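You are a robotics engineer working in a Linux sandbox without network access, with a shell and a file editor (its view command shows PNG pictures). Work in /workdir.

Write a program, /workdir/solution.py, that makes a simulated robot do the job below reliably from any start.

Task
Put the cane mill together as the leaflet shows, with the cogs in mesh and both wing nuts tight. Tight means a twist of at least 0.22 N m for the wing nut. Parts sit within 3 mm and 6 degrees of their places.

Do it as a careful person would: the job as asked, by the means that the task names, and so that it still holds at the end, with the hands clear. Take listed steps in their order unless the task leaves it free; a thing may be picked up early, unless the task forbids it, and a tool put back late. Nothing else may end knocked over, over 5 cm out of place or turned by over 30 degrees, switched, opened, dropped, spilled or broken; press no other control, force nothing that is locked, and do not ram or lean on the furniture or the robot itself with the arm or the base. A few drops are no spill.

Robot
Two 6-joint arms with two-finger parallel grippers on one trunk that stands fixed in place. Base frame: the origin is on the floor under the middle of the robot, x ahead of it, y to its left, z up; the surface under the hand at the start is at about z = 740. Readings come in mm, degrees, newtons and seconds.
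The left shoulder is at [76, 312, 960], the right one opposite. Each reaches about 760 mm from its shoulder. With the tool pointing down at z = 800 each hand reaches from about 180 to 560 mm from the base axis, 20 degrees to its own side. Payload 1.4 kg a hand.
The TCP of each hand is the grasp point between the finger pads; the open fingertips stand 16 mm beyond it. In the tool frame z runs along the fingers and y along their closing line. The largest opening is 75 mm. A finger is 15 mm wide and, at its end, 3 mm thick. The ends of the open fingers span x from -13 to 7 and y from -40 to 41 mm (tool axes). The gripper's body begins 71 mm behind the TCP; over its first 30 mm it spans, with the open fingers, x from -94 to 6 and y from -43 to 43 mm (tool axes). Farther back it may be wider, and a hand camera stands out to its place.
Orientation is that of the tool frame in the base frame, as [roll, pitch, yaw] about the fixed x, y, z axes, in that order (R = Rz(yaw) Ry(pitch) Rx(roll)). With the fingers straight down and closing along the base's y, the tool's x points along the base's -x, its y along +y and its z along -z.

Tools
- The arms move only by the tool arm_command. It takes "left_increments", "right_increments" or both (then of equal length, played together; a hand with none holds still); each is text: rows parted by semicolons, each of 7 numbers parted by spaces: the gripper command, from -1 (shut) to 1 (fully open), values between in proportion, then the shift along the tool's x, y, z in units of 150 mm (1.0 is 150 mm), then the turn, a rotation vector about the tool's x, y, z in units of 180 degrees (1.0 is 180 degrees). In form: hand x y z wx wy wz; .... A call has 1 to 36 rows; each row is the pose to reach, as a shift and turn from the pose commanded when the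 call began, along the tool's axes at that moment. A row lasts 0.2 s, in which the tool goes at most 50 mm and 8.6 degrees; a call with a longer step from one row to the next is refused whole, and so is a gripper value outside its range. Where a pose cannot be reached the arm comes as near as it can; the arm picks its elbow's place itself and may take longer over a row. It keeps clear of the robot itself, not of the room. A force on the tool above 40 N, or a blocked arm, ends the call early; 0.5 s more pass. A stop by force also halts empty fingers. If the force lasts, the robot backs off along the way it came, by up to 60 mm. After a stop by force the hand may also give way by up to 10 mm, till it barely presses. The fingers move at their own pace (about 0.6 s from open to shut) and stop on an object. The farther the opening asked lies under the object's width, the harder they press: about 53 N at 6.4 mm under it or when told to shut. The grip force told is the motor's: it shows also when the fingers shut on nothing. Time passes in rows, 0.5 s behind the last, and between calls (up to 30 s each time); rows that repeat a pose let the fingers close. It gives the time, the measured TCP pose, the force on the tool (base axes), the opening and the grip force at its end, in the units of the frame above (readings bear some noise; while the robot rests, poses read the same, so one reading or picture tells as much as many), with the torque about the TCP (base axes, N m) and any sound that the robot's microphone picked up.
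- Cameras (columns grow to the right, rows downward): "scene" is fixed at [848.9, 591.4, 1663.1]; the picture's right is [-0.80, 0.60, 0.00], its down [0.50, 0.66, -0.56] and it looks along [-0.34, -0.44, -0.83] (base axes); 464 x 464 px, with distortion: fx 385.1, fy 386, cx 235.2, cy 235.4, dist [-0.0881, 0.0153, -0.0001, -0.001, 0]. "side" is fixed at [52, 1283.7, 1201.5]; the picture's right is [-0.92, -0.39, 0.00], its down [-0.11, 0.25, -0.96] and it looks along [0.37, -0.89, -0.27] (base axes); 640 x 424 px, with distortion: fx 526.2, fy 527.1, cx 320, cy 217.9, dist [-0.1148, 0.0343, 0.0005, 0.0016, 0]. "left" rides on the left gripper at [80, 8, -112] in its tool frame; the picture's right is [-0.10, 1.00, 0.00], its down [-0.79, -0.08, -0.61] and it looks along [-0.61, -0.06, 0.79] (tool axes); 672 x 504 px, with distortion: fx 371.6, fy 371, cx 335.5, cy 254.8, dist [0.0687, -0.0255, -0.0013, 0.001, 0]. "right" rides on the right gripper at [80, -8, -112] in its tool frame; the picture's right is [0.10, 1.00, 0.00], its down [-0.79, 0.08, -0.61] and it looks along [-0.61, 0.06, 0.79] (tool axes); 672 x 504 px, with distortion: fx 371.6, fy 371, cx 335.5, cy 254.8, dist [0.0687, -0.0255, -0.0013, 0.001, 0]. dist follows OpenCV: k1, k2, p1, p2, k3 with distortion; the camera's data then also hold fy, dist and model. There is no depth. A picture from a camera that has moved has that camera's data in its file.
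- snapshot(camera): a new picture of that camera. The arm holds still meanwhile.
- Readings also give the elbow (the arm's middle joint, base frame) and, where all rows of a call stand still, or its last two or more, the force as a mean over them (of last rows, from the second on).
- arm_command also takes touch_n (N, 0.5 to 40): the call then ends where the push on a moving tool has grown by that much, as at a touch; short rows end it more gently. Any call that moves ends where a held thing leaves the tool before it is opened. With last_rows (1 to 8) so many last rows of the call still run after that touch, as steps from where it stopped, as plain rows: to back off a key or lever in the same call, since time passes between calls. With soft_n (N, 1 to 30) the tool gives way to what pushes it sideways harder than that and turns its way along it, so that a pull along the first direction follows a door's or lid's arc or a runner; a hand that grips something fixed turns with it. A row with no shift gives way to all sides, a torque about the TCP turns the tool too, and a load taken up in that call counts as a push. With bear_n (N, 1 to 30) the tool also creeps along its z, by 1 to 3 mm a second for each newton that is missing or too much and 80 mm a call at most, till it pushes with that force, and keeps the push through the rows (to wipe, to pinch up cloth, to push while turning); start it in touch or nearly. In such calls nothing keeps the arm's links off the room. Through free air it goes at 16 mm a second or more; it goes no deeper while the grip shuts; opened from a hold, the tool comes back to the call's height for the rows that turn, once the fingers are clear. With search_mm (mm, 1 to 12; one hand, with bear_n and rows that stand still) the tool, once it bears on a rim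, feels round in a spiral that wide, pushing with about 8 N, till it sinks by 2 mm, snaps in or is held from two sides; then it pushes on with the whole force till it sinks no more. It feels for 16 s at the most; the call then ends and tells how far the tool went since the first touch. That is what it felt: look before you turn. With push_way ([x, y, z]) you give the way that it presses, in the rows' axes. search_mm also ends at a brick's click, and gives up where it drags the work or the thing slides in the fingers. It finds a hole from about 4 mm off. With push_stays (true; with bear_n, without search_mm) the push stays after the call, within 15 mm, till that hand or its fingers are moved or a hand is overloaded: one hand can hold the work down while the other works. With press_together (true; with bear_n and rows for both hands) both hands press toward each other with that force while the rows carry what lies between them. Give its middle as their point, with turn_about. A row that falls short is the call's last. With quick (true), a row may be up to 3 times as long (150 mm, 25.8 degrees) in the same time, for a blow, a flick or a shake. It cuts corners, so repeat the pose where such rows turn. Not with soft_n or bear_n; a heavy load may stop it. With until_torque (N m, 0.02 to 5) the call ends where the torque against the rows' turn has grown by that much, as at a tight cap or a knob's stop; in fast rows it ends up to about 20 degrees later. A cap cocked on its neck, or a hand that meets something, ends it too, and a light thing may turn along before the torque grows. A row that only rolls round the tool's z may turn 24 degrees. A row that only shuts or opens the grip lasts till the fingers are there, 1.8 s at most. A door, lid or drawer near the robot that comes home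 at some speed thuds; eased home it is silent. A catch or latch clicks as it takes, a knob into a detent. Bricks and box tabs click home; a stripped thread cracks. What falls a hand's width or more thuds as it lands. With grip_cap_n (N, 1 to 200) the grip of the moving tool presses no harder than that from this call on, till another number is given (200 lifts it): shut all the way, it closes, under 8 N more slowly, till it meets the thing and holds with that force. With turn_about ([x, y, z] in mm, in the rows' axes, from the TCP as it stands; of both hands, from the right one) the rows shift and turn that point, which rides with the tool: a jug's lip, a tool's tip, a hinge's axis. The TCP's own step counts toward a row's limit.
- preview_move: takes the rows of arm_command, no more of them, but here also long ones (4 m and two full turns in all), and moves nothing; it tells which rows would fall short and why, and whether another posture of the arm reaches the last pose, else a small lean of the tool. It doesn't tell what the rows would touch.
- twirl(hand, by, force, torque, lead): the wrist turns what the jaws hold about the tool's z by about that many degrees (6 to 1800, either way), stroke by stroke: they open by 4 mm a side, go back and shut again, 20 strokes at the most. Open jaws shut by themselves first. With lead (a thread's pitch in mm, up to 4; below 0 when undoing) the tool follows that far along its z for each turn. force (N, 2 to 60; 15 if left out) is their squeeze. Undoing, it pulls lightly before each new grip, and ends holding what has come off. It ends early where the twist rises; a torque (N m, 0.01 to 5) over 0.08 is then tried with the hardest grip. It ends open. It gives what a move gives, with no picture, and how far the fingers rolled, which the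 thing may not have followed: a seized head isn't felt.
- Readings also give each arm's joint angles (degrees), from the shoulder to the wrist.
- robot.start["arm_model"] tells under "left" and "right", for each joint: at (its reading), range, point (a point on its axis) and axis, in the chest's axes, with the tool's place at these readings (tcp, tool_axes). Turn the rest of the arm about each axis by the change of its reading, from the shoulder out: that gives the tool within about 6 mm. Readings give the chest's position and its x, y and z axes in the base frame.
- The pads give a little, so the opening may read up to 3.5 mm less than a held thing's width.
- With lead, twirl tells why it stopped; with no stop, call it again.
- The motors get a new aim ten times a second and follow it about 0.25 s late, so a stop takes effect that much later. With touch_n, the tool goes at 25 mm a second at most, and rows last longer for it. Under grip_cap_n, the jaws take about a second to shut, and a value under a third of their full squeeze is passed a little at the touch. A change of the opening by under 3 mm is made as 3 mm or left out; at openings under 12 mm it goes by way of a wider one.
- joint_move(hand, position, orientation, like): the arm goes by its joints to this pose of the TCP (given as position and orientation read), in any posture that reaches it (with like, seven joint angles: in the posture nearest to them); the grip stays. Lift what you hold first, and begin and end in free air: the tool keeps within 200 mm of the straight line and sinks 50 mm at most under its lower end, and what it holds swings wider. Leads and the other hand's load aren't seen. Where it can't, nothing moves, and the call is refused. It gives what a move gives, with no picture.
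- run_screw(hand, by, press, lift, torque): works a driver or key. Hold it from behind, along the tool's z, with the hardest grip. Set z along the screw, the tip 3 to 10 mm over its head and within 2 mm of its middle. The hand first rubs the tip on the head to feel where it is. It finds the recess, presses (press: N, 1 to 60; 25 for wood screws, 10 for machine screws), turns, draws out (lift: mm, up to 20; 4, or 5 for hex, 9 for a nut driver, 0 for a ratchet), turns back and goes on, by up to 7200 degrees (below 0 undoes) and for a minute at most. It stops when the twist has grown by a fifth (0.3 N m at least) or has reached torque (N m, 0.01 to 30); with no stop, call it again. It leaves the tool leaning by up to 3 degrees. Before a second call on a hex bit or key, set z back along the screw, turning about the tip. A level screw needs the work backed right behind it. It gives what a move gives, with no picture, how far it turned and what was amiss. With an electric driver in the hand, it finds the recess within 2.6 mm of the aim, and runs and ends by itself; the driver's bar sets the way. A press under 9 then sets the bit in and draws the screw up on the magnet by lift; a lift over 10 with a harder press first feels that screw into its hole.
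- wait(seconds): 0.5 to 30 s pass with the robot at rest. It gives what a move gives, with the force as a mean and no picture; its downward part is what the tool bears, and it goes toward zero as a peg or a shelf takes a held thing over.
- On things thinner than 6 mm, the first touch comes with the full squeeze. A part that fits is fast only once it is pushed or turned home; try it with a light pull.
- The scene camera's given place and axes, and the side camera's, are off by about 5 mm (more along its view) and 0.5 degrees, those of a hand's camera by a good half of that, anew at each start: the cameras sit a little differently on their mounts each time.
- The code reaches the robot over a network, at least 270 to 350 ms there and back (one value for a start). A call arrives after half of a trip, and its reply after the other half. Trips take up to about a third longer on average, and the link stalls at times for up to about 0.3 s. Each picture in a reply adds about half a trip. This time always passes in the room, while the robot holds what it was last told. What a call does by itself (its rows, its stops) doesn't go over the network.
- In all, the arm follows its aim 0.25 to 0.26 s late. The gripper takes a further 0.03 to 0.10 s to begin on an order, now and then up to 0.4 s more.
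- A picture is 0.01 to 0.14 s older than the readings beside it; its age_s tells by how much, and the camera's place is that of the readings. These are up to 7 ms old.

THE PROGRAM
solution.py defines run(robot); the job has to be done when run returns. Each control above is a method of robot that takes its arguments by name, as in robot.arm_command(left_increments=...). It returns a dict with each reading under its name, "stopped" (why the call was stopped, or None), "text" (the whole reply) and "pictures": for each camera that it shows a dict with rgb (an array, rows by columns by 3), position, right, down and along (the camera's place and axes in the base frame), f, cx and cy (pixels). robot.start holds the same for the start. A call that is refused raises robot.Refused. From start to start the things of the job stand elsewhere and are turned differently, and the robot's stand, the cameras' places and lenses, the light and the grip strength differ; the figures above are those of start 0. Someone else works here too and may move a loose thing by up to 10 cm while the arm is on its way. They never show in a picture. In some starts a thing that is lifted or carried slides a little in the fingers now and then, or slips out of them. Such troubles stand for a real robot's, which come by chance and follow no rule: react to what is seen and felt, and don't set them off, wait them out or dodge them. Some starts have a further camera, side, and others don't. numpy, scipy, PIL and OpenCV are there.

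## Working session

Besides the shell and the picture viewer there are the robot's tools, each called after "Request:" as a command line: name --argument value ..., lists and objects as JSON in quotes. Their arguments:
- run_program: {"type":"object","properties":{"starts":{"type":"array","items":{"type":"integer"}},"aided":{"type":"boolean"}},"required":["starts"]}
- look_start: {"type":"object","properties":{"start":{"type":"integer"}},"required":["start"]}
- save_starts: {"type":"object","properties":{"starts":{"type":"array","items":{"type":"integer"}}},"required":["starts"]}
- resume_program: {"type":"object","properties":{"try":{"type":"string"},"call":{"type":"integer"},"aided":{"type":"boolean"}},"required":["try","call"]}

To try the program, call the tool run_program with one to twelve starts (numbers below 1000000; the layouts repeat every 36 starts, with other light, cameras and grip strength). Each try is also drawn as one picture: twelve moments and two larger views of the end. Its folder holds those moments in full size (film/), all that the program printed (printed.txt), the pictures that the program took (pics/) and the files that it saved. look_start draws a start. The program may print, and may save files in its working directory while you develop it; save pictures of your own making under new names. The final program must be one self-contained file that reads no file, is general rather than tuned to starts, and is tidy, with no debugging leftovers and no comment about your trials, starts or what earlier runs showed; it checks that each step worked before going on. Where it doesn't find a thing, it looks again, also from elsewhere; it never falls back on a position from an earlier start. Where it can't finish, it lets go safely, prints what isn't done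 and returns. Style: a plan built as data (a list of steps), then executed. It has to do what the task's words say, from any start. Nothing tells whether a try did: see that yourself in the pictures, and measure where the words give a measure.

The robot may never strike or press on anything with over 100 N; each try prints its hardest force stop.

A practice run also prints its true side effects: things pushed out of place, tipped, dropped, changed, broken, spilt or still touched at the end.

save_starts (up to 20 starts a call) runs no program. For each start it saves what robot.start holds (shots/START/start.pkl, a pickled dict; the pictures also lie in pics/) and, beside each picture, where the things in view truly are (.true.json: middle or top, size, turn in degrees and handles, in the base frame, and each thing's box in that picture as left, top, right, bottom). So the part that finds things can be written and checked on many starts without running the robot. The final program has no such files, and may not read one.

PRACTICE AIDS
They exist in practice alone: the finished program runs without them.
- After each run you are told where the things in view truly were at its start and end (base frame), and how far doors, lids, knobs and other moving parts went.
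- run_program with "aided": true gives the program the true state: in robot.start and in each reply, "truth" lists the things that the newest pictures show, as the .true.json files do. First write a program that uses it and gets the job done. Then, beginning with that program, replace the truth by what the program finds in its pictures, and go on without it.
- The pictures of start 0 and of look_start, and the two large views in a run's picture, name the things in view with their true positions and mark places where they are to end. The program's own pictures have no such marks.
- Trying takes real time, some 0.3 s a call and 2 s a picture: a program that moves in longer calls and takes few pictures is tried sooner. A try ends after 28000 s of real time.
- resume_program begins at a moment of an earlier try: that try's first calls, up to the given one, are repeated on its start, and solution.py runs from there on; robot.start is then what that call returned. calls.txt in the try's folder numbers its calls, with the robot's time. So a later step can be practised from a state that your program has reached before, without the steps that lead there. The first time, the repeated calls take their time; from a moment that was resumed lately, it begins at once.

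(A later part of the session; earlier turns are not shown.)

```bash
cd /workdir/src; cat l_relay.py m_nut.py y_plan.py
```

```text
# ------------------------------------------------------------- setting a part down on the way

def set_down(cell, arm, goal):
    """Carries the held thing to the goal on the table and lets go of it there."""
    thing = arm.held
    goal = goal.shifted(UP * (TABLE - goal(thing.model.corners)[:, 2].min()))
    tool = goal @ arm.grasp.inv()
    cell.make_way(arm, [tool])
    cell.go(arm, cell.way_out(arm, tool.shifted(UP * 40)))
    arm.slide(tool.shifted(UP * 14), 50, learn=False)
    arm.slide(tool.shifted(UP * -2), 15, push=Push(-1.5 * UP), learn=False)
    note("down", goal)
    let_go(cell, arm, goal)
    if goal.tilt > 3:
        rests = examine(cell, thing)
    else:
        rests = pin_down(cell.picture(arm), thing, cell.besides(thing), 8, 8, DEPTHS) > 0.3
    note("rests", rests, thing.pose.minus(goal))
    if not rests:
        raise Lost(thing, "has not stayed where it was set down")


def set_aside(cell, arm):
    """Frees the hand by setting what it holds on the table."""
    thing = arm.held
    for stance in STANCES[thing.kind][thing.kind.endswith("roller"):]:
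        spins = range(0, 360, PERIODS.get(thing.kind, 30))
        for place, spin in itertools.product(resting_places(cell, thing, stance, 360), spins):
            pose = place @ upright(0, 0, 0, spin)
            tool = pose @ arm.grasp.inv()
            if (arm.room(tool) > 3 and abs(tool.R[2, 1]) < 0.3
                    and cell.clearances(arm, [arm.posture_for(tool)], cell.besides(thing), 75)[0] > 0):
                return set_down(cell, arm, pose)


def plan_shoves(cell, arm, thing):
    """Poses of the shut hand, each with the shift by which it would push the thing to more room, best first."""
    others, skin, ways = cell.besides(thing), thing.pose(thing.model.skin(4)), []
    middle, low, high = skin.mean(0), skin[:, 2].min(), skin[:, 2].max()
    outward = np.degrees(np.arctan2(*(middle - arm.shoulder)[1::-1]))
    for way, length in itertools.product(range(0, 360, 20), (25, 60)):
        shift = rot_z(way)[:, 0] * length
        gaps = [least_gap(skin + share * shift, others) for share in np.linspace(0, 1, 5)]
        if min(gaps) > min(gaps[0], 4) - 2 and (skin + shift)[:, 0].min() > NEAR_EDGE + 25:
            too_far = max(norm((middle + shift - arm.shoulder)[:2]) - 440, abs((middle + shift)[1]) - 420, 0)
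            ways.append((min(gaps[-1], 40) - 0.4 * too_far + cell.dice.uniform(0, 6), way, length))
    for _, way, length in sorted(ways, reverse=True):
        along, across, _ = ((skin - middle) @ rot_z(way)).T
        for aside, level, back in itertools.product((0, 0.6, -0.6), (8, 0.8 * (high - low)), (12, 30)):
            behind = along[np.abs(across - aside * across.max()) < 7].min(initial=0) - back
            tip = middle * (1, 1, 0) + rot_z(way) @ (behind, aside * across.max(), low + level)
            shift = rot_z(way)[:, 0] * (length + back - 5)
            for swing, pitch in itertools.product((0, 40, -40, 80, -80), (0, 15, 30, 45)):
                R = aimed(outward + swing, pitch)
                yield Pose(tip - R @ END, R), shift


def shove(cell, thing):
    """Pushes a thing that no hand can take toward free table nearer by, and looks how it lies then."""
    arm, others = cell.nearest(thing.pose.p), cell.besides(thing)
    for pose, shift in plan_shoves(cell, arm, thing):
        ends = [pose.shifted(move) for move in (0 * UP, 20 * UP, 45 * UP, shift / 2, shift, shift + 45 * UP)]
        if all(arm.room(end) > 1 and cell.clearances(arm, [arm.posture_for(end)], things, 0)[0] > 2.5
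               for end, things in zip(ends, [cell.things] * 3 + [others] * 3)):
            break
    else:
        raise Lost(thing, "lies so that no hand gets at it")
    note("shove", thing.pose.p, pose.p, shift)
    cell.go(arm, cell.way_out(arm, ends[2]), opening=0)
    for end in (ends[1], ends[0], ends[4], ends[4].shifted(-8 * shift / norm(shift)), ends[5]):
        arm.slide(end, 25, learn=False)
    thing.pose = thing.pose.shifted(shift * (1 - 10 / norm(shift)))
    if not examine(cell, thing):
        raise Lost(thing, "has not gone where it was pushed")


def fit_part(cell, step):
    """Builds in a part of the step's kind. One that has been dropped is taken first."""
    for _ in range(10):
        things = sorted(cell.loose(step.kind), key=lambda thing: thing.pose.p[0])
        for thing in things:
            if in_place(cell, step, thing):
                seat, period = cell.bed.pose @ step.place, PERIODS.get(thing.kind, 1)
                thing.seat = seat @ upright(0, 0, 0, period * round((thing.pose.yaw - seat.yaw) / period))
                if thing.kind in LANDMARKS:
                    thing.pose = upright(*(thing.pose.p + seat.p)[:2] / 2, seat.p[2], thing.pose.yaw)
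                return thing
        strays = [thing for thing in things if thing.pose.tilt > 10 or thing.pose.p[2] > TABLE + 12]
        hold = plan_carry(cell, step, strays or things[:3])
        if not hold:
            shove(cell, (strays or things)[0])
            continue
        note("plan", hold.final, hold.arm.name, hold.cost, (hold.goal @ hold.tool).R[:, 2] * 10, hold.grip.point)
        seize(cell, hold)
        lift(cell, hold.arm)
        note("took", hold.arm.width, np.array(hold.arm.reply[hold.arm.name + "_wrist_force"]), hold.arm.grasp.inv().p - hold.tool.p)
        checkpoint(step.name + "_held", goal=hold.goal)
        if hold.final:
            put(cell, hold.arm, step, hold.goal)
        else:
            set_down(cell, hold.arm, hold.goal)
    raise Trouble(f"the {step.kind} cannot be brought to its place")


def fit_crank(cell, step):
    """Builds in the crank, turned as the square end of the drive roller stands."""
    roller = cell.built[step.onto[0]]
    find_square(cell, roller)
    spin = upright(0, 0, 0, wrap(roller.pose.yaw - cell.bed.pose.yaw, 90))
    roller.seat = Pose(roller.seat.p, rot_z(roller.pose.yaw))
    crank = fit_part(cell, step._replace(place=step.place @ spin))
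    crank.seat = cell.bed.pose @ step.place
    return crank


# ------------------------------------------------------------------- turning a part in its place

def find_turn(views, thing, scene, spins):
    """Fits a thing that may have turned about its axis by one of these angles; returns how well it shows."""
    start, found = thing.pose, []
    for spin in spins:
        thing.pose = start @ upright(0, 0, 0, spin)
        fit(views, [thing], scene, {thing: loose(0.6, 0.6, 1, 0, 0, 8)}, (6, 4, 3, 2, 1.5, 1))
        found.append((edge_support(views, thing, scene)[0] - 0.0005 * abs(spin), thing.pose))
        if found[-1][0] > 0.6:
            break
    support, thing.pose = best_of(found)
    return support


def square_up(cell, step):
    """Looks how a part that is built in is turned, and turns it till it stands as the leaflet shows."""
    thing, riders = cell.built[step.onto[0]], [cell.built[name] for name in step.onto[1:]]
    seat, period = cell.bed.pose @ step.place, PERIODS[step.kind]
    spins = sorted(range(-min(period // 2, 60), min(period // 2, 60) + 1, 3 if period > 180 else 15), key=abs)
    for count, swing in enumerate((0, 30, -30, 15, -15, 0)):
        before = thing.pose
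        view = cell.face(cell.arms[step.hands[0]], thing.pose(thing.model.middle), 230, 20, swing)
        support = find_turn([view], thing, cell.besides(*riders), spins)
        angle = wrap(seat.yaw - thing.pose.yaw, period)
        note("square", support, angle)
        if support < 0.3:
            thing.pose = before
            continue
        for rider in riders:
            rider.pose = thing.pose @ before.inv() @ rider.pose
        if abs(angle) < (3 if step.kind == "post" else 1.4 + 0.6 * count):
            return thing
        hold = cheapest(Planner(cell, thing, step).hold(arm, thing.pose, thing.pose) for arm in cell.arms.values())
        if not hold:
            break
        arm = hold.arm
        seize(cell, hold)
        angle = wrap(seat.yaw - (arm.tool @ arm.grasp).yaw, period)
        arm.follow(arm.arc(arm.tool, thing.pose.p, angle, 15), learn=False)
        let_go(cell, arm, Pose(thing.pose.p, rot_z((arm.tool @ arm.grasp).yaw)))
    raise Trouble(f"the {step.kind} does not stand square")


# ---------------------------------------------------------------------- tightening a wing nut
# The hand cannot stand upright over a rod. It leans and goes round the rod, stroke by stroke.

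SWEEP, THREAD = 130.0, 1.25             # degrees of the longest stroke; mm per turn
NUT_GAPE, NUT_SQUEEZE = 58.0, 16.0      # the light grip gives way if the nut seats in a quick stroke
WING_PLAY = 23.0                        # degrees that the wings can turn between fingers that hold the hub
SEATED, TIGHT = 0.3, 0.5                # N m as read, with friction: the twist that ends a stroke, and the last one


def stroke_length(wings, near_seat):
    """How far before its end a stroke begins, given how far before that end the wings point.

    Where the fingers cannot lie along the wings, they shut so that they drive the nut on, or,
    near its seat, on the ends of the wings.
    """
    wings = (wings - 30) % 180 + 30
    return wings if wings < SWEEP else wings - 84 if near_seat else SWEEP


def tighten(cell, step):
    """Runs a wing nut down its rod, and twists it until it is tight."""
    arm, nut, axis = cell.arms[step.hands[0]], cell.built[step.onto[0]], cell.bed.pose(step.place.p)
    middle = np.degrees(np.arctan2(*(axis - arm.shoulder)[1::-1]))
    last, near_seat = middle - SWEEP / 2, False

    def height():
        return nut.pose.p[2] - axis[2]

    def hand(heading, rise=0.0):
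        return upright(*axis, heading) @ Grip((0, 0, max(height() + 8.5, 10) + rise), 0, TIP).tool(0, pitch)

    def heading():
        return wrap(arm.tool.yaw + 180)

    def first():
        return last + stroke_length(nut.pose.yaw - last, near_seat)

    def twist():
        return arm.reply[arm.name + "_moment"][2]

    def go_round(goal, pace, **options):
        return arm.follow(arm.arc(hand(heading()), axis, goal - heading(), pace), learn=False, **options)

    def look():
        nut.pose = upright(*axis[:2], nut.pose.p[2], nut.pose.yaw)
        support = find_turn(cell.look(arm), nut, cell.things, (0, 15, 30, -15, 50, 70, 90, -40, -65))
        note("nut", support, nut.pose.p - axis, nut.pose.yaw, heading(), arm.tool(TIP) - axis)
        if support < 0.15:
            arm.slide(hand(middle, 30), 50, learn=False)
            raise Lost(nut, "is not to be seen on its rod")

    def stroke():
        """Turns the gripped nut to the end of the sweep; tells whether it has come to resist."""
        start, ahead = heading(), wrap(nut.pose.yaw - heading(), 180)
        ahead = ahead if arm.width > 39 else np.clip(ahead, -WING_PLAY, WING_PLAY)
        stopped = go_round(last, 14 if near_seat else 55, until_torque=SEATED, quick=not near_seat)
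        nut.pose = upright(*nut.pose.p + UP * (heading() - start) * THREAD / 360, heading() + ahead)
        note("stroke", start, ahead, heading(), arm.width, twist() * 100, stopped and stopped[20:70])
        return "torque" in (stopped or "") or twist() > TIGHT

    def holds_twist():
        arm.slacken()
        arm.grip(0, grip_cap_n=200)
        start = heading()
        for asked in np.arange(0.6, 2.5, 0.25) * TIGHT:
            arm.press(Push(twist=-asked))
            note("twist", asked * 100, heading(), arm.width, (arm.sent - arm.posture - arm.bias)[3:], np.array(arm.reply[arm.name + "_moment"]) * 100, np.array(arm.reply[arm.name + "_wrist_force"]))
            if start - heading() > 12 or arm.width < 13:
                break
            if twist() > TIGHT:
                return True
        return False

    for pitch in range(15, 37, 2):
        if min(arm.room(hand(last + turned, 5)) for turned in (0, SWEEP)) > 6:
            break
    note("pitch", pitch, last)
    cell.other(arm).watching = False
    cell.make_way(arm, [hand(last + turned) for turned in (0, SWEEP / 2, SWEEP)])
    cell.go(arm, hand(middle, 35), opening=NUT_GAPE, rest=2)
    look()
    arm.slide(hand(middle), 30, learn=False)
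    for _ in range(36):
        go_round(first(), 70, quick=True, rest=2)
        look()
        near_seat = near_seat or height() < 1.5
        if abs(first() - heading()) > 5:
            go_round(first(), 60)
        if abs(hand(0)(TIP)[2] - arm.tool(TIP)[2]) > 3:
            arm.sink(TIP, hand(0)(TIP)[2], 25)
        arm.grip(0, grip_cap_n=NUT_SQUEEZE)
        note("gripped", arm.width)
        askew = 19 < arm.width < 39
        resists = askew or stroke()
        near_seat, tight = near_seat or resists, resists and not askew and height() < 4 and holds_twist()
        arm.slacken(NUT_GAPE)
        if tight:
            break
    go_round(middle, 70)
    arm.slide(hand(middle, 35), 50, learn=False)
    if not tight:
        raise Trouble("the wing nut does not get tight")
    return nut


# ---------------------------------------------------------------------------------- the plan

LEFT, MIDDLE, RIGHT = HOLES
LEFT_ROD, RIGHT_ROD = RODS
PLAN = [
    Step("strainer", fit_part, "strainer", upright(*RECESS, -9.8), 9.8, let_go=4),
    Step("left lower bush", fit_part, "bush", upright(LEFT, 0, -10.5), 10.5, let_go=4),
    Step("middle lower bush", fit_part, "bush", upright(MIDDLE, 0, -10.5), 10.5, let_go=4),
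    Step("right lower bush", fit_part, "bush", upright(RIGHT, 0, -10.5), 10.5, let_go=4),
    Step("right post", fit_part, "post", upright(RIGHT_ROD, 0, 0), 114),
    Step("left post", fit_part, "post", upright(LEFT_ROD, 0, 0), 114),
    Step("right roller", fit_part, "side roller", upright(RIGHT, 0, -7.2, 15), 14.7, ("right lower bush",)),
    Step("drive roller", fit_part, "drive roller", upright(MIDDLE, 0, -7.2), 14.7, ("middle lower bush",), via=(-9, 0, 0)),
    Step("left roller", fit_part, "side roller", upright(LEFT, 0, -7.2, 15), 14.7, ("left lower bush",), via=(-7, 0, 0)),
    Step("left post square", square_up, "post", upright(LEFT_ROD, 0, 0), onto=("left post",), hands=("left",)),
    Step("right post square", square_up, "post", upright(RIGHT_ROD, 0, 0), onto=("right post",), hands=("right",)),
    Step("guide", fit_part, "guide", upright(26, -44, 0), 10),
    Step("beam", fit_part, "beam", upright(0, 0, 82), 32, via=(0, 0, 56)),
    Step("right wing nut", fit_part, "wing nut", upright(RIGHT_ROD, 0, 107.5, 160), 6.5, twist=90, hands=("right",)),
    Step("right wing nut tight", tighten, "wing nut", upright(RIGHT_ROD, 0, 100), onto=("right wing nut",), hands=("right",)),
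    Step("left wing nut", fit_part, "wing nut", upright(LEFT_ROD, 0, 107.5, 115), 6.5, twist=90, hands=("left",)),
    Step("left wing nut tight", tighten, "wing nut", upright(LEFT_ROD, 0, 100), onto=("left wing nut",), hands=("left",)),
    Step("right upper bush", fit_part, "bush", upright(RIGHT, 0, 89.5), 15.5, ("right roller", "beam"), let_go=4),
    Step("middle upper bush", fit_part, "bush", upright(MIDDLE, 0, 89.5), 48.5, ("drive roller", "beam"), let_go=4),
    Step("left upper bush", fit_part, "bush", upright(LEFT, 0, 89.5), 15.5, ("left roller", "beam"), let_go=4),
    Step("crank", fit_crank, "crank", upright(MIDDLE, 0, 123.3), 14.7, ("drive roller",)),
    Step("crank square", square_up, "crank", upright(MIDDLE, 0, 123.3), onto=("crank",), hands=("right",)),
    Step("grip", fit_part, "grip", upright(PIN, 0, 131.5), 31, ("crank",)),
    Step("crank still square", square_up, "crank", upright(MIDDLE, 0, 123.3), onto=("crank", "grip"), hands=("right",)),
]


def undone(cell):
    return [step for step in PLAN if step.name not in cell.built]


def carry_out(cell, step):
    """Tries one step. After a trouble it frees the hands; a step whose part has gone astray counts as not done."""
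    try:
        find_missing(cell)
        cell.built[step.name] = step.work(cell, step)
    except (Trouble, cell.robot.Refused) as trouble:
        print(f"{step.name}: {trouble}")
        if isinstance(trouble, Lost):
            cell.things.remove(trouble.thing)
            cell.missing.append(trouble.thing)
            cell.built = {name: thing for name, thing in cell.built.items() if thing is not trouble.thing}
        free_hands(cell)


def assemble(cell):
    """Works through the plan, always at its first step that is not done."""
    tries = collections.Counter()
    while undone(cell):
        step = undone(cell)[0]
        tries[step.name] += 1
        if tries[step.name] > 7:
            raise Trouble(f"the step '{step.name}' keeps failing")
        note(step.name)
        carry_out(cell, step)
        checkpoint(step.name)


def free_hands(cell):
    for arm in cell.arms.values():
        with contextlib.suppress(Trouble, cell.robot.Refused):
            if arm.held:
                set_aside(cell, arm)
            cell.withdraw(arm)


def run(robot):
    cell = Cell(robot)
    try:
        survey(cell)
        assemble(cell)
    except (Trouble, robot.Refused, ArithmeticError, ValueError) as trouble:
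        print(f"Giving up: {trouble}")
    free_hands(cell)
    for arm in cell.arms.values():
        with contextlib.suppress(Trouble, robot.Refused):
            cell.park(arm)
    print("Not done: " + ", ".join(step.name for step in undone(cell)) if undone(cell) else "The cane mill is together.")
```

```bash
cd /workdir/src; cat i_survey.py c_models.py
```

```text
# -------------------------------------------------------------------------- the first survey

def rough_bed(views):
    """The bed's pose, from the green that the views show at the height of its top."""
    spacing = 3.0
    xs, ys = np.arange(200, 900, spacing), np.arange(-450, 450, spacing)
    grid = np.stack([*np.meshgrid(xs, ys, indexing="ij"), np.full((len(xs), len(ys)), TABLE + BED_HEIGHT)], -1)
    votes = np.zeros(grid.shape[:2], np.float32)
    for view in views:
        seen = view.shows(grid.reshape(-1, 3)).reshape(votes.shape)
        votes += seen * (sample(view.likeness("bed"), view.project(grid)[0]) - 0.4)
    patch = np.stack(np.meshgrid(*[np.arange(-60, 61) * spacing] * 2, [-1.0], indexing="ij"), -1).reshape(-1, 3)
    found = []
    for yaw in np.arange(-140, -39, 2.0):
        gaps = MODELS["bed"].gaps(patch @ rot_z(yaw)).reshape(121, 121)
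        stencil = (1.0 * (gaps < 0) - 0.5 * ((gaps > 6) & (gaps < 24))).astype(np.float32)
        match = cv2.filter2D(votes, -1, stencil / (gaps < 0).sum(), borderType=cv2.BORDER_CONSTANT)
        found.append((match.max(), *grid[np.unravel_index(match.argmax(), match.shape)], yaw))
    score, *spot = max(found)
    return upright(*spot), score


def sight_bed(view):
    """The bed's pose in the camera's frame and how exactly the view tells it, or None."""
    rough = rough_bed([view])[0]
    for along in (0, -25, -50, -75, 25, 50):
        bed = Thing("bed", rough @ upright(along, 0, 0))
        scope = np.c_[loose(14, 14, 0, 5, 5, 4), np.r_[0.06 * (bed.pose.p - view.pose.p), 0, 0, 0]]
        search([view], bed, [], scope, (10, 10, 6, 6, 4, 4))
        fit([view], [bed], [], {bed: loose(6, 6, 6, 3, 3, 2)}, (5, 4, 4, 3, 3, 2))
        told = fit([view], [bed], [], {bed: loose(6, 6, 6, 3, 3, 2)}, (3, 2, 1.5, 1, 1, 1))[bed]
        support, count = edge_support([view], bed, [])
        if support > 0.7 and count > 100:
            return view.pose.inv() @ bed.pose, told
    return None


def calibrate(arms, sightings, bed):
    """Finds both arms' errors and the bed's pose from sightings (arm, posture, seen pose, told)."""
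    size = len(USUAL_ERRORS)

    def unpack(amounts):
        errors = {arm: USUAL_ERRORS + ERROR_SIZES * amounts[k * size:][:size] for k, arm in enumerate(arms)}
        return errors, bed.nudged(loose(30, 30, 0, 0, 0, 5) @ amounts[-3:])

    weights = []
    for arm, posture, _, told in sightings:
        places, axes, _ = chain(posture)
        play = np.vstack([np.radians(lever_rates(places + arm.shoulder, axes, bed.p)), axes.T]) * PLAY
        doubt = 4 * np.linalg.inv(told + 1e-3 * np.eye(6)) + play @ play.T + np.diag([0.1] * 3 + [0.002] * 3)
        weights.append(np.linalg.inv(np.linalg.cholesky(doubt)))

    def misses(amounts):
        errors, pose = unpack(amounts)
        found = [weight @ (arm.tool_at(posture, errors[arm]) @ arm.mount @ seen).minus(pose)
                 for (arm, posture, seen, _), weight in zip(sightings, weights)]
        return np.concatenate([miss / (1 + (miss / 3) ** 2) ** 0.25 for miss in found] + [amounts])

    best = least_squares(misses, np.zeros(len(arms) * size + 3), ftol=1e-4)
    errors, pose = unpack(best.x)
    for arm in arms:
        arm.errors = errors[arm]
    return pose


def get_bearings(cell):
    """Finds the bed and, by looking at it from several sides, the errors of both arms."""
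    unknown = Model(box((280, 900), (-650, 650), (0, 155)), box((680, 950), (-350, 450), (0, 290)))
    cell.things = [Thing("unknown", Pose((0, 0, TABLE)), unknown)]
    for arm in cell.arms.values():
        arm.find_mount()
        if arm.tool.p[2] < TABLE + 200:
            arm.travel([arm.posture + (0, -12, 0, 12, 0, 0)])
        cell.park(arm)
    pose, score = rough_bed([View(picture) for picture in cell.robot.start["pictures"].values()])
    if score < 0.3:
        pose = upright(500, 0, TABLE + BED_HEIGHT, -90)
    sightings, views = [], []
    for arm in cell.arms.values():
        count = 0
        for distance, pitch, swing, aside in ((360, 5, 15, 0), (260, 25, -20, 0), (270, 12, 50, 0), (380, 10, 0, 90),
                                              (380, 10, 0, -90), (300, 20, 20, 0), (300, 0, -10, 0)):
            view = cell.face(arm, pose((aside, -30, 0)), distance, pitch, swing * arm.side)
            views.append((arm, view, arm.stand))
            sighting = sight_bed(view)
            if sighting:
                sightings.append((arm, arm.stand, *sighting))
                pose = calibrate(list(cell.arms.values()), sightings, pose)
                count += 1
            if count == 3:
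                break
        else:
            raise Trouble("the bed is not to be seen")
        for ahead, aside, pitch in ((700, 330, 22), (600, 370, 12), (500, 300, 4), (400, 380, -5), (340, 300, -10)):
            views.append((arm, cell.face(arm, vec(ahead, aside * arm.side, TABLE), 360, pitch), arm.stand))
        cell.park(arm)
    for arm, view, posture in views:
        view.pose = arm.tool_at(posture) @ arm.mount
    cell.bed = Thing("bed", pose)
    cell.things = [cell.bed]
    return [view for _, view, _ in views]


# What lies on the table, in the order in which it is looked for: kind, number, height of its foot.
STOCK = (("side roller", 3, 6), ("post", 2, 0), ("beam", 1, 0), ("guide", 1, 0), ("crank", 1, 0), ("grip", 1, 0),
         ("strainer", 1, 0), ("bush", 6, 0), ("wing nut", 2, 0))


def find_leaflet(views, bed):
    """The leaflet behind the bed, by the outline within which the views are whiter than just outside."""
    rim, middle = MODELS["leaflet"].edges(UP)[0][::2], np.mean(SHEET, 0)
    pairs, dice = middle + np.multiply.outer((0.96, 1.08), rim - middle), np.random.default_rng(0)
    whites = [view.tints() @ np.float32([-1, 1, 1]) for view in views]
    best = vec(bed.pose.p[0] + 210, bed.pose.p[1], -90)
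    for count, scope in ((5000, 1), (1000, 0.25), (400, 0.07)):
        tries = best + scope * dice.uniform(-1, 1, (count, 3)) * (90, 220, 20)
        points = np.array([upright(x, y, TABLE, yaw)(pairs) for x, y, yaw in tries])
        scores = np.zeros(count)
        for view, white in zip(views, whites):
            inner, outer = sample(white, view.project(points)[0]).swapaxes(0, 1)
            scores += (np.clip(inner - outer, -0.3, 0.3) * (inner > 0.1) * view.frames(points[:, 1])).sum(1)
        best = tries[scores.argmax()]
    leaflet = Thing("leaflet", upright(*best[:2], TABLE, best[2]))
    fit(views, [leaflet], [bed], {leaflet: loose(5, 5, 0, 0, 0, 1)}, (6, 4, 3, 2))
    return leaflet


def find_rack(rollers):
    """The rack in which the rollers stand in a row."""
    places = np.array([roller.pose.p[:2] for roller in rollers])
    along = np.linalg.svd(places - places.mean(0))[2][0]
    return Thing("rack", upright(*places.mean(0), TABLE, np.degrees(np.arctan2(*along[::-1]))))


def find_drive(cell, views):
    """Tells the drive roller by the longer end of its shaft."""
    end = Model(Round(5.5, 118, 145, weights=(0, 1, 0)))

    def length(roller):
        supports = []
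        for view in sorted(views, key=lambda view: -visibility(view, Thing("end", roller.pose, end), cell.things))[:3]:
            thing = Thing("side roller", roller.pose)
            pin_down(view, thing, cell.besides(roller), 6, 15)
            thing = Thing("end", thing.pose, end)
            fit([view], [thing], [], {thing: loose(1, 1, 0, 0, 0, 0)}, (2, 1.5, 1))
            supports.append(edge_support([view], thing, [])[0])
        return np.mean(supports)

    drive = max(cell.loose("side roller"), key=length)
    drive.kind, drive.model = "drive roller", MODELS["drive roller"]
    return drive


def find_square(cell, roller):
    """Finds how the square end of the drive roller is turned, which its teeth leave open."""
    top, others, spins = roller.pose((0, 0, 110)), cell.besides(roller), (0, 30, -30)
    supports = np.zeros(len(spins))
    for count, swing in enumerate((-25, 20, -5, 45)):
        view = cell.face(cell.nearest(top), top, 180, 25, swing + cell.dice.uniform(-8, 8))
        seen = Thing(roller.kind, roller.pose)
        pin_down(view, seen, others, 5, 8, DEPTHS[:3])
        for k, spin in enumerate(spins):
            square = Thing("square", seen.pose @ upright(0, 0, 0, spin), Model(SQUARE_END))
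            fit([view], [square], others, {square: loose(1, 1, 1.5, 0, 0, 3)}, (4, 3, 2, 1.5, 1, 1))
            supports[k] += edge_support([view], square, others)[0]
        note("square end", tuple(supports), seen.pose.minus(roller.pose))
        if count and np.diff(np.sort(supports))[-1] > 0.2:
            break
    roller.pose = roller.pose @ upright(0, 0, 0, spins[supports.argmax()] + seen.pose.minus(roller.pose)[5])


def survey(cell):
    """Finds the bed and all the parts, looking from more places while any is missing."""
    views = get_bearings(cell)
    cell.things.append(find_leaflet(views[::2], cell.bed))
    for kind, count, foot in STOCK:
        cell.things += detect(views, kind, upright(0, 0, foot), cell.things, count, 2 * count + 12, 0.33)
        cell.missing += [Thing(kind, None) for _ in range(count - len(cell.loose(kind)))]
        if kind == "side roller":
            find_missing(cell)
            cell.things.append(find_rack(cell.loose(kind)))
    find_missing(cell)
    find_square(cell, find_drive(cell, views))


# ------------------------------------------------------------- looking for what has gone astray

def likely_lies(views, thing, scene):
    """Poses in all stances and turns, at the thing's place and at the strongest patch of its colour near by."""
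    body = thing.model.body
    middle = thing.pose(body.middle)
    for stance in STANCES[thing.kind]:
        peaks = [pose(body.middle) for pose in colour_peaks(views, thing.kind, stance, scene)[:3]]
        peaks = [peak for peak in peaks if norm(peak - middle) < 130][:1]
        spins = range(0, PERIODS.get(thing.kind, 30) if abs(stance.R[2, 2]) > 0.99 else 360, 30)
        for spot, spin in itertools.product([middle] + [peak for peak in peaks if norm((peak - middle)[:2]) > 10], spins):
            pose = upright(0, 0, ground(scene, spot[None])[0], spin) @ stance
            yield pose.shifted((spot - pose(body.middle)) * (1, 1, 0))


def find_lie(views, thing, scene):
    """Finds in which stance, or how askew, a thing lies about its place; returns how well two views show it."""
    second, starts = views[1].pose, list(likely_lies(views, thing, scene))

    def attempt(start, shift, askew, bonus=0.0):
        thing.pose, views[1].pose = start, second
        if shift:
            search(views, thing, scene, loose(shift, shift, 4 + 8 * askew, 12 * askew, 12 * askew, 15), (10, 6, 4, 2))
        fit(views, [thing], scene, {thing: loose(3, 3, 3, *[1 + 6 * askew] * 2, 6), views[1]: loose(2, 2, 2, 0, 0, 0)},
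            (6, 4, 3, 2, 1.5, 1, 1))
        shown = np.mean([confirmation(view, thing, scene) + 0.6 * overlap(view, thing, scene) - 0.4 * wrong_cog(view, thing)
                         for view in views])
        return shown - clash(thing, scene) * (not bonus) - 0.06 * askew + bonus, thing.pose

    known = thing.pose
    found = [attempt(known, 0, 0, 0.03), attempt(known, 12, 1)]
    found += [attempt(start, 12, askew) for start in starts for askew in (0, 1)]
    best, period = best_of(found)[1], PERIODS.get(thing.kind, 0)
    for flip, spin in itertools.product((0, 180), {0, period / 3, 2 * period / 3}):
        found.append(attempt(best @ Pose().turned_about(thing.model.body.middle, rot_x(flip) @ rot_z(spin)), 0, 1))
    merit, thing.pose = best_of(found)
    note("examined", thing.kind, round(merit, 2), thing.pose.p, thing.pose.tilt, thing.pose.R[:, 2], *[(f[0] * 100, round(f[1].tilt)) for f in sorted(found, key=lambda f: -f[0])[1:5] + found[-3:]])
    return merit


def examine(cell, thing):
    """Looks at a thing from near and from two sides and finds how it lies; tells whether it is there at all."""
    middle = thing.pose(thing.model.body.middle)
    views = [cell.face(cell.nearest(middle), middle, 170 + thing.model.radius, pitch, swing + cell.dice.uniform(-15, 15))
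             for pitch, swing in ((5, -30), (25, 30))]
    return find_lie(views, thing, cell.besides(thing)) > 0.52


def candidates(cell, lost):
    """Things that may be the lost one: where it last was or may have dropped into, round about, all over the table."""
    near, views, refuted = (lost.pose or cell.bed.pose).p[:2], [], []
    for pose in lost.haunts or [lost.pose] * bool(lost.pose):
        if norm(pose.p[:2] - near) < 30:
            yield Thing(lost.kind, pose)
    spots = sorted(itertools.product((380, 640), (-430, -150, 150, 430)), key=lambda spot: norm(spot - near))
    for spot in [near, (near + lost.haunts[0].p[:2]) / 2 if lost.haunts else near, *spots, *spots]:
        point = vec(*spot, TABLE)
        views.append(cell.face(cell.nearest(point), point, 330, 5, cell.dice.uniform(-40, 40)))
        found = [thing for stance in STANCES[lost.kind]
                 for thing in detect(views[-2:], lost.kind, stance, cell.things + refuted, 1, 6, 0.25)]
        note("sought", point, *[(thing.support, *thing.pose.p, thing.pose.tilt) for thing in found])
        for thing in sorted(found, key=lambda thing: -thing.support):
            if not clash(thing, [cell.bed] + refuted):
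                refuted.append(Thing(thing.kind, thing.pose))
                yield thing


def find_missing(cell):
    """Finds each part that has gone astray or has not been seen yet."""
    while cell.missing:
        for thing in candidates(cell, cell.missing[0]):
            cell.things.append(thing)
            with contextlib.suppress(Trouble):
                if examine(cell, thing):
                    break
            cell.things.remove(thing)
        else:
            raise Trouble(f"the {cell.missing[0].kind} is nowhere to be seen")
        del cell.missing[0]


# ---------------------------------------------------------------------------------- the mill
# Each part's frame stands under its axis. The bed's lies on its top, in the middle hole, with
# x along the row of holes to the right and y away from the spout.

TABLE, NEAR_EDGE = 740.0, 280.0
BED_HEIGHT, PIN = 34.0, 120.2
HOLES, RODS, PEGS, RECESS = (-52, 0, 52), (-112, 112), ((3, -44), (49, -44)), (-46, -54)


def roller(*top):
    tooth = [(r, side * half, z) for r, half in ((21, 2.8), (28.8, 1.6)) for side in (-1, 1) for z in (72, 81)]
    tooth += [(r, 0, z) for r in (21, 28.8) for z in (69, 84)]
    teeth = [Block(tooth @ rot_z(30 * k).T, weight=0.15) for k in range(12)]
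    return Model(Round(6, 1, 16, weights=(0.5, 1, 0)), Round(22, 16, 86, weights=(1, 1, 1)), *teeth, *top)


def wing_nut():
    outline = [(6, 1.5), (6, 10), (11.3, 19.2), (18, 20.8), (21.8, 16), (20.3, 8), (15, 3)]
    wings = [Block([(side * x, y, z) for x, z in outline for y in (-2.2, 2.2)], weight=0.6, floor=11, step=1.5)
             for side in (-1, 1)]
    return Model(Round(8.2, 0, 11, weights=(0.2, 0.3, 1), step=1.5), Rim(4.45, 11, weight=2, step=1.5),
                 Rim(4.45, 0, weight=2, step=1.5, faces_up=False), *wings)


def guide():
    window = [(14.4 * np.cos(angle), 38.3 + 14.4 * np.sin(angle)) for angle in np.linspace(0, 2 * np.pi, 17)]
    return Model(box((-33, 33), (-7, 7), (0, 62)), *[Wire([(x, y, z) for x, z in window], 0.7, 3) for y in (-7, 7)])


SHEET = (-211, 0, 0), (211, 0, 0), (211, 143, 260), (-211, 143, 260)
SQUARE_END = box((-4.3, 4.3), (-4.3, 4.3), (130, 146), floor=131, step=2)
MODELS = {
    "bed": Model(box((-145, 145), (-82, 46), (-BED_HEIGHT, 0), floor=-1, step=5),
                 Rim(22.6, 0, RECESS, step=3), *[Rim(10.6, 0, (x, 0)) for x in HOLES],
                 *[Round(4, 0, 113.5, (x, 0), weights=(0, 0.5, 1), step=4) for x in RODS],
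                 *[Round(2.5, 0, 10, at, weights=(0, 0, 0)) for at in PEGS],
                 box((-51, -41), (-104, -82), (-20, -6), weight=0)),
    "leaflet": Model(Block([*SHEET, (-211, 150, 0), (211, 150, 0)], weight=0), Wire([*SHEET, SHEET[0]], step=12)),
    "rack": Model(box((-118, 118), (-26, 26), (0, 22), floor=1, step=5)),
    "bush": Model(Round(8.3, 0, 1, top_radius=9.75, weights=(0.5, 0, 0.3), step=2), Round(9.75, 1, 10.5, weights=(0, 1, 0), step=2),
                  Round(14, 10.5, 19, weights=(1, 1, 1), step=2), Rim(6.7, 19, sunk=1.2), Rim(6.55, 0, faces_up=False, sunk=0.5)),
    "side roller": roller(Round(6, 86, 113, weights=(0, 1, 0.5))),
    "drive roller": roller(Round(6, 86, 130, weights=(0, 1, 0)), SQUARE_END),
    "post": Model(box((-15, 15), (-15, 15), (0, 82)), Rim(4.8, 82), Rim(4.8, 0, faces_up=False)),
    "beam": Model(box((-130, 130), (-22, 22), (0, 18), step=4),
                  *[Rim(10.6, 18, (x, 0)) for x in HOLES], *[Rim(4.7, 18, (x, 0)) for x in RODS]),
    "guide": guide(),
    "strainer": Model(Round(22, 0, 24, weights=(0.4, 1, 1)), Rim(19.2, 24)),
    "crank": Model(box((-13.1, 13.1), (-13, 13), (0, 23), step=2), box((13.1, 130), (-7.7, 7.7), (0.3, 12.3)),
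                   Round(4, 12.3, 42.8, (PIN, 0))),
    "grip": Model(Round(10.9, 0, 39.5, top_radius=13.1, weights=(0.7, 1, 0), step=2),
                  Round(13.1, 39.5, 46, top_radius=7.9, weights=(0.3, 1, 1), step=2), Rim(4.7, 0, faces_up=False)),
    "wing nut": wing_nut(),
}

# The turn after which a thing is the same again; round things are left out.
PERIODS = {"side roller": 30, "drive roller": 90, "post": 90, "beam": 180, "guide": 180, "crank": 360, "wing nut": 180}

WEIGHTS = {"side roller": 2.4, "drive roller": 2.6, "beam": 4.7, "post": 0.5, "guide": 0.7, "crank": 0.6}      # newtons


def laid(kind, R):
    """The pose in which a thing with these axes touches the level z = 0."""
    return Pose((0, 0, -(MODELS[kind].corners @ R[2]).min()), R)


# The ways in which each part can rest: upright, on its side, and then any others.
STANCES = {kind: [laid(kind, R) for R in (np.eye(3), *others)] for kind, others in {
    "bush": (rot_y(90), rot_y(67), rot_y(180)), "strainer": (rot_y(90), rot_y(180)), "grip": (rot_y(87),),
    "post": (rot_y(90),), "beam": (), "guide": (rot_x(90), rot_y(90)),
    "side roller": (rot_y(84) @ rot_z(15),), "drive roller": (rot_y(84) @ rot_z(15),),
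    "crank": (rot_y(2.5) @ rot_x(90), rot_y(2.5) @ rot_x(-90), rot_y(-8.5) @ rot_x(180)),
    "wing nut": (rot_x(90), rot_x(120), rot_x(180))}.items()}

# How far a part may lean when it is let go, and still rock back into its stance.
LEANS = {"bush": 20, "strainer": 20, "wing nut": 20, "crank": 20, "grip": 10, "post": 10, "guide": 5}

# Ranges of redness, blueness and brightness, as logarithms against the bare table.
GREEN = (-0.9, -0.25), (-0.5, 0.15), (-3, 1)
WOOD = (0.1, 0.37), (-0.46, -0.16), (-1.5, 0.6)
IRON_RED = (0.33, 0.7), (-0.5, 0.08), (-3, 0)
COLOURS = {
    "bed": GREEN, "beam": GREEN, "rack": WOOD, "post": WOOD, "side roller": IRON_RED, "drive roller": IRON_RED,
    "bush": ((-0.05, 0.55), (-1.05, -0.46), (-2, 0.8)),
    "guide": ((0.08, 0.45), (-1.5, -0.8), (-1.3, 0.6)),
    "crank": ((0.6, 1.5), (-0.3, 0.25), (-2.2, 0.3)),
    "grip": ((0.1, 0.48), (-0.33, 0.08), (-3, -0.7)),
    "strainer": ((-0.22, 0.04), (-0.06, 0.25), (-2, -0.35)),
    "wing nut": ((-0.25, 0.12), (-0.2, 0.25), (-4, 2)),
}

# ---------------------------------------------------------------------------------- the hands
# A finger's sections are (z, least x, greatest x, thickness) in the tool's frame.

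FINGER = ((15.5, -6, 6, 2.6), (6.7, -13, 6.6, 4.2), (-11.5, -29, 6.7, 7.4), (-31, -46, 7, 15),
          (-52, -78, 7, 24), (-71, -94, 7, 24))
FINGER_LINES = (((7.2, 2.7, 13.6), (7.3, 7.3, -12.7), (7.5, 9.6, -19.7), (7.6, 14.6, -31.7), (7.6, 23.4, -52.7)),
                ((-5.3, 0.25, 13.1), (-12.1, 0.1, 5.4), (-23.9, 0.55, -8.1), (-38.9, 1.55, -25.1)),
                ((6.4, 0.3, 14.1), (6.4, 1.7, 14.1)))
PALM = box((-94, 7), (-43, 43), (-101, -71), weight=0)
WRIST = Model(box((-85, 0), (-40, 40), (-210, -101), weight=0), box((0, 106), (-30, 30), (-140, -97), weight=0))
FOREARM = Model(box((-60, 60), (-48, 48), (0, 300), weight=0))


@functools.lru_cache(None)
def hand_model(opening):
    return Model(PALM, *[Block([(x, side * (opening / 2 + y), z) for z, *xs, thickness in sections
                                for x in xs for y in (0, thickness)], weight=0)
                         for side in (-1, 1) for sections in (FINGER[:3], FINGER[2:])])


def finger_outline(opening):
    return Model(PALM, *[Wire([(x, side * (opening / 2 + y), z) for x, y, z in line], step=1.5)
                         for side in (-1, 1) for line in FINGER_LINES])


def beads(a, b, radius):
    """Balls (x, y, z, radius) that fill a rod from a to b."""
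    count = int(norm(np.subtract(b, a)) / (0.7 * radius)) + 2
    return np.c_[np.linspace(a, b, count), np.full(count, radius)]


@functools.lru_cache(None)
def hand_balls(opening, side):
    fingers = Model(*hand_model(opening).solids[1:])
    fine, coarse = fingers.skin(4.5), hand_model(opening).skin(7.5)
    points = np.vstack([fine[fine[:, 2] > -20], coarse[coarse[:, 2] <= -20]])
    return np.vstack([np.c_[points, np.zeros(len(points))], beads((-44, 0, -125), (-44, 0, -170), 35),
                      beads((-10, 0, -125), (70, 8 * side, -122), 12), [(85, 8 * side, -118, 21)]])
```

```bash
cd /workdir/dev; cat build.py; cat harness.py 2>/dev/null || ls; cat /tmp/a2.py; cat t13.py; cat t12.py
```

```text
"""build.py clean | dev 'run body' : writes /workdir/solution.py"""
import glob,re,sys,ast,builtins
src='\n\n\n'.join(open(f).read().strip('\n') for f in sorted(glob.glob('/workdir/src/[a-y]_*.py')))+'\n'
if sys.argv[1]=='clean':
    src=re.sub(r'(?m)^ +(note|checkpoint)\(.*\n','',src)
else:
    src+='\nimport glob,os,json\n'+open('/workdir/dev/harness.py').read()+'\n'+open('/workdir/dev/x2.py').read()+'\n'+open('/workdir/dev/x3.py').read()+'\ndef run(robot):\n    '+sys.argv[2]+'\n'
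tree=ast.parse(src);out=sys.argv[3] if len(sys.argv)>3 else '/workdir/solution.py'
open(out,'w').write(src)
if sys.argv[1]=='clean':
    stores=set(dir(builtins));loads=set();attrs=set()
    for n in ast.walk(tree):
        if isinstance(n,ast.Name):(loads if isinstance(n.ctx,ast.Load) else stores).add(n.id)
        elif isinstance(n,(ast.FunctionDef,ast.ClassDef)):stores.add(n.name)
        elif isinstance(n,ast.arg):stores.add(n.arg)
        elif isinstance(n,ast.alias):stores.add((n.asname or n.name).split('.')[0])
        elif isinstance(n,ast.ExceptHandler) and n.name:stores.add(n.name)
        elif isinstance(n,ast.Attribute):attrs.add(n.attr)
    print('undefined',loads-stores);print('never used',stores-loads-attrs-set(dir(builtins)))
    for f in ast.walk(tree):
        if isinstance(f,ast.FunctionDef):
            S={n.id for n in ast.walk(f) if isinstance(n,ast.Name) and isinstance(n.ctx,ast.Store)}|{a.arg for a in f.args.args};L={n.id for n in ast.walk(f) if isinstance(n,ast.Name) and isinstance(n.ctx,ast.Load)}
            if S-L-{'_','self'}:print('unused in',f.name,S-L-{'_','self'})
    print('long lines',[(i+1,len(l)) for i,l in enumerate(src.split('\n')) if len(l)>128])
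print(len(src.split('\n')),'lines')
"""logging around the source pieces; exec'd into the solution namespace"""
import time,pickle,traceback,sys
LOG=[];T0=time.time()
_send,_snap=Arm.send,Arm.snapshot
def send(self,commands,opening=None,**o):
    q0=self.posture;r=_send(self,commands,opening,**o)
    p=self.reply;n=self.name
    LOG.append(dict(k='move',arm=n,t=p['t'],rows=len(commands),q0=q0,q=self.posture,sent=self.sent,ways=self.ways.copy(),bias=self.bias.copy(),band=self.band.copy(),width=self.width,held=self.held and self.held.kind,tool=self.tool.p,toolR=self.tool.R,
      force=p.get(n+'_mean force',p[n+'_wrist_force']),moment=p[n+'_moment'],text=[l for l in p['text'].split('\n') if not l.startswith(('left_','right_','chest','t:','left joints','right joints'))],caller=[f.name for f in traceback.extract_stack(limit=5)[:-1]],call=self.robot.n))
    for k in p:
        if 'reach' in k or 'sound' in k or 'heard' in k: print('!!',k,p[k])
    if r:print('      stopped',r[:90],[v for k,v in p.items() if 'first touch' in k])
    return r
def snapshot(self):
    v=_snap(self)
    for e in [e for e in LOG if 'view' in e][:-20]:freeze(e)
    LOG.append(dict(k='view',arm=self.name,view=v,q=self.posture,width=self.width,call=self.robot.n,t=self.reply['t'],mount=(self.mount.p,self.mount.R),p0=(v.pose.p,v.pose.R),caller=[f.name for f in traceback.extract_stack(limit=5)[:-1]]));return v
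def freeze(e):
    v=e.pop('view');e.update(p=v.pose.p,R=v.pose.R,things=getattr(v,'things',None))
Arm.send,Arm.snapshot=send,snapshot
class Counted:
    def __init__(s,r):s.r=r;s.n=0;s.start=r.start;s.Refused=r.Refused
    def __getattr__(s,k):
        f=getattr(s.r,k)
        def g(**a):
            s.n+=1;return f(**a)
        return g
def dump(cell):
    out=[]
    for e in LOG:
        e=dict(e)
        if 'view' in e:freeze(e)
        out.append(e)
    pickle.dump(dict(log=out,arms={n:dict(errors=a.errors) for n,a in cell.arms.items()},things=[(t.kind,t.pose.p,t.pose.R) for t in cell.things],bed=cell.bed and (cell.bed.pose.p,cell.bed.pose.R)),open('log.pkl','wb'))
    print('real',round(time.time()-T0),'cpu',round(time.process_time()),'MB',__import__('resource').getrusage(0).ru_maxrss//1000)

_fit=fit
def fit(views,things,scene,spreads,reaches,rider=None):
    r=_fit(views,things,scene,spreads,reaches,rider)
    for v in views:
        d=dict(getattr(v,'td',{}));d.update({id(t):(t.kind,t.pose.p,t.pose.R) for t in things});v.td=d;v.things=list(d.values())
    return r
def say(*a):print(*[np.round(x,1) if isinstance(x,(np.ndarray,float,np.floating)) else x for x in a])
def _pk(v):return ('P',v.p,v.R) if isinstance(v,Pose) else [_pk(x) for x in v] if isinstance(v,list) else v
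def _up(v):return [_up(x) for x in v] if isinstance(v,list) else Pose(v[1],v[2]) if isinstance(v,tuple) and v and isinstance(v[0],str) and v[0]=='P' else v
def save(cell,name,**more):
    T=cell.things;A={n:{k:_pk(v) for k,v in a.__dict__.items() if k not in('robot','reply','held','first_picture')}|{'held':T.index(a.held) if a.held else None} for n,a in cell.arms.items()}
    pickle.dump(dict(call=cell.robot.n,built={k:T.index(t) for k,t in cell.built.items()},things=[{k:_pk(v) for k,v in t.__dict__.items() if k!='model' and not isinstance(v,Thing)} for t in T],arms=A,more={k:_pk(v) for k,v in more.items()}),open(f'cp_{name}.pkl','wb'))
def restore(robot,path):
    S=pickle.load(open(glob.glob(path)[0],'rb'));robot=Counted(robot);robot.n=S['call'];c=Cell.__new__(Cell);c.robot=robot;c.dice=np.random.default_rng(1);c.things=[];c.missing=[];c.arms={}
    for d in S['things']:
        t=Thing(d['kind'],None);t.__dict__.update({k:_up(v) for k,v in d.items()});c.things.append(t)
    c.bed=c.things[0];c.built={k:c.things[i] for k,i in S['built'].items()}
    for n,d in S['arms'].items():
        a=c.arms[n]=Arm.__new__(Arm);a.span=0;a.swing=0.;a.__dict__.update({k:_up(v) for k,v in d.items()});a.robot=robot;a.held=None if d['held'] is None else c.things[d['held']];a.read(robot.start);a.first_picture=getattr(a,'first_picture',None) or json.load(open(os.path.dirname(glob.glob(path)[0])+f'/pics/000_{n}.json'))|{'rgb':np.zeros((504,672,3),np.uint8)};a.span=a.span or a.width
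    return c,{k:_up(v) for k,v in S['more'].items()}
_print=print
def print(*a):
    with open('notes.txt','a') as f:_print(*a,file=f)
CELL=[]
def note(what,*a):
    cell=CELL[0];B=cell.bed.pose.R if cell.bed else np.eye(3);out=[]
    for x in a:
        if isinstance(x,Pose):
            arm=[r for r in cell.arms.values() if r.held][0];d=(arm.tool@arm.grasp).minus(x);out+=[np.r_[d[:3]@B],np.r_[d[3:]@B],'F',np.array(arm.reply[arm.name+'_wrist_force'])]
        elif isinstance(x,np.ndarray):out.append(x)
        elif isinstance(x,tuple):out+=[round(float(y),2) for y in x]
        else:out.append(x)
    say('   ',cell.robot.n,round(max(r.reply['t'] for r in cell.arms.values())),what,*out)
_cinit=Cell.__init__
def cinit(self,robot):_cinit(self,robot);CELL[:]=[self]
Cell.__init__=cinit
_restore=restore
def restore(robot,path):
    c,M=_restore(robot,path);CELL[:]=[c];return c,M
def checkpoint(name,**more):
    try:save(CELL[0],name.replace(' ','_'),**more)
    except Exception as e:print('no checkpoint',repr(e)[:200])
def guarded(cell,f):
    try:f()
    except Trouble as t:say('TROUBLE',t,cell.robot.n)
    except Exception:print(traceback.format_exc())
    finally:dump(cell)
def start_no():
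    import re;m=re.search(r'start(\d+)',os.getcwd());return int(m.group(1)) if m else -1
import sys;sys.path.insert(0,'/workdir/dev');import os;os.chdir('/workdir/dev')
from t12 import *
c=cellat('031_start127','right_post_square');st=STEP['guide'];t=c.loose('guide')[0];P=Planner(c,t,st);print(c.bed.pose.p,t.pose.p,t.pose.yaw)
a=c.arms['right'];print(a.errors[:6],a.shoulder)
for w in P.takings(a,t.pose):
    if w[1].spare==8:
        T=t.pose@w[1].tool(*w[2:]);q=a.posture_for(T);b,r=a.balls(q,75);k=(b[:,2]-r).argmin()
        print(round(w[0],1),w[1].point,w[1].width,w[1].spare,w[2:],P.squeeze(a,t.pose,TAKING,*w[1:]),c.clearances(a,[q],P.others,75),(b[k,2]-r[k]).round(1),T.inv()(b[k]),r[k],q.round())
"""planner dry run over layouts with random arm errors: t13.py first last seed"""
from t12 import *
rng=np.random.default_rng(int(sys.argv[3]))
for s in range(int(sys.argv[1]),int(sys.argv[2])):
    c=Cell(Fake(s));c.bed=Thing('bed',upright(520,40,774,-90));c.things=[c.bed]+truth(s)+[Thing('wing nut',upright(330,-250-60*k,740,s*37+50*k)) for k in (0,1)];t0=time.time()
    for a in c.arms.values():a.errors=a.errors+np.r_[rng.normal(0,(1,.7,1,2.5,1.5,1.5)),[0]*15]
    print(s,end=' ')
    for step in PLAN:
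        if step.work not in(fit_part,fit_crank):continue
        things=sorted(c.loose(step.kind),key=lambda t:t.pose.p[0])[:3];o=[];cost=0
        if not things:print('[none',step.name,']',end='');continue
        for k in range(6):
            h=plan_carry(c,step,things);o.append(show(h))
            if not h:break
            cost=max(cost,h.cost);t=h.thing;things=sorted(c.loose(step.kind),key=lambda t:t.pose.p[0])[:3]
            if h.final:break
            t.pose=h.goal.nudged(np.r_[rng.normal(0,2.5,2),0,0,0,rng.normal(0,.5)])
        t=t if h else things[0];t.seat=t.pose=c.bed.pose@step.place
        if not h or len(o)>2 or cost>22:print('\n   ',step.name,' | '.join(o),end='')
    print('\n  %.0fs'%(time.time()-t0),flush=True)
"""planner dry run from a checkpoint: t12.py RUN cp step [n]"""
from fake import *
import time,lib,json;lib.note=lambda *a:0
G=lib.__dict__;exec(open('harness.py').read().split('def say')[0].split('_send,_snap')[0],G);exec('class Counted'+open('harness.py').read().split('class Counted')[1].split('def dump')[0]+'def say'+open('harness.py').read().split('def say')[1].split('_print=print')[0],G)
STEP={s.name:s for s in PLAN}
def cellat(run,cp):return lib.restore(Fake(0),f'/workdir/runs/{run}/cp_{cp}.pkl')[0]
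def show(h):
    if not h:return 'NONE'
    t=h.thing;z=(t.pose@h.tool).R;y=(h.goal@h.tool).R;hd=lambda R:np.degrees(np.arctan2(-R[0,1],R[1,1]));pi=lambda R:np.degrees(np.arcsin(-R[2,0]))
    return '%s%s %s p%.0f>%.0f h%.0f>%.0f c%.1f %s'%(h.grip.point,'tight'*(h.grip.spare<8),h.arm.name[0],pi(z),pi(y),hd(z),hd(y),h.cost,'DONE' if h.final else 'to %s %.0f'%(h.goal.p[:2].round(),h.goal.yaw))
def dry(c,step,rng,t=None):
    o=[];t=t or c.loose(step.kind)[0];p0=t.pose
    for k in range(6):
        h=plan_carry(c,step,[t]);o.append(show(h))
        if not h or h.final:break
        t.pose=h.goal.nudged(np.r_[rng.normal(0,2.5,2),0,0,0,rng.normal(0,.5)])
    t.pose=p0;return ' | '.join(o)
if __name__=='__main__':
    c=cellat(sys.argv[1],sys.argv[2]);rng=np.random.default_rng(0)
    for n in range(int(sys.argv[4]) if len(sys.argv)>4 else 1):t0=time.time();print(dry(c,STEP[sys.argv[3]],rng),'%.0fs'%(time.time()-t0),flush=True)
```

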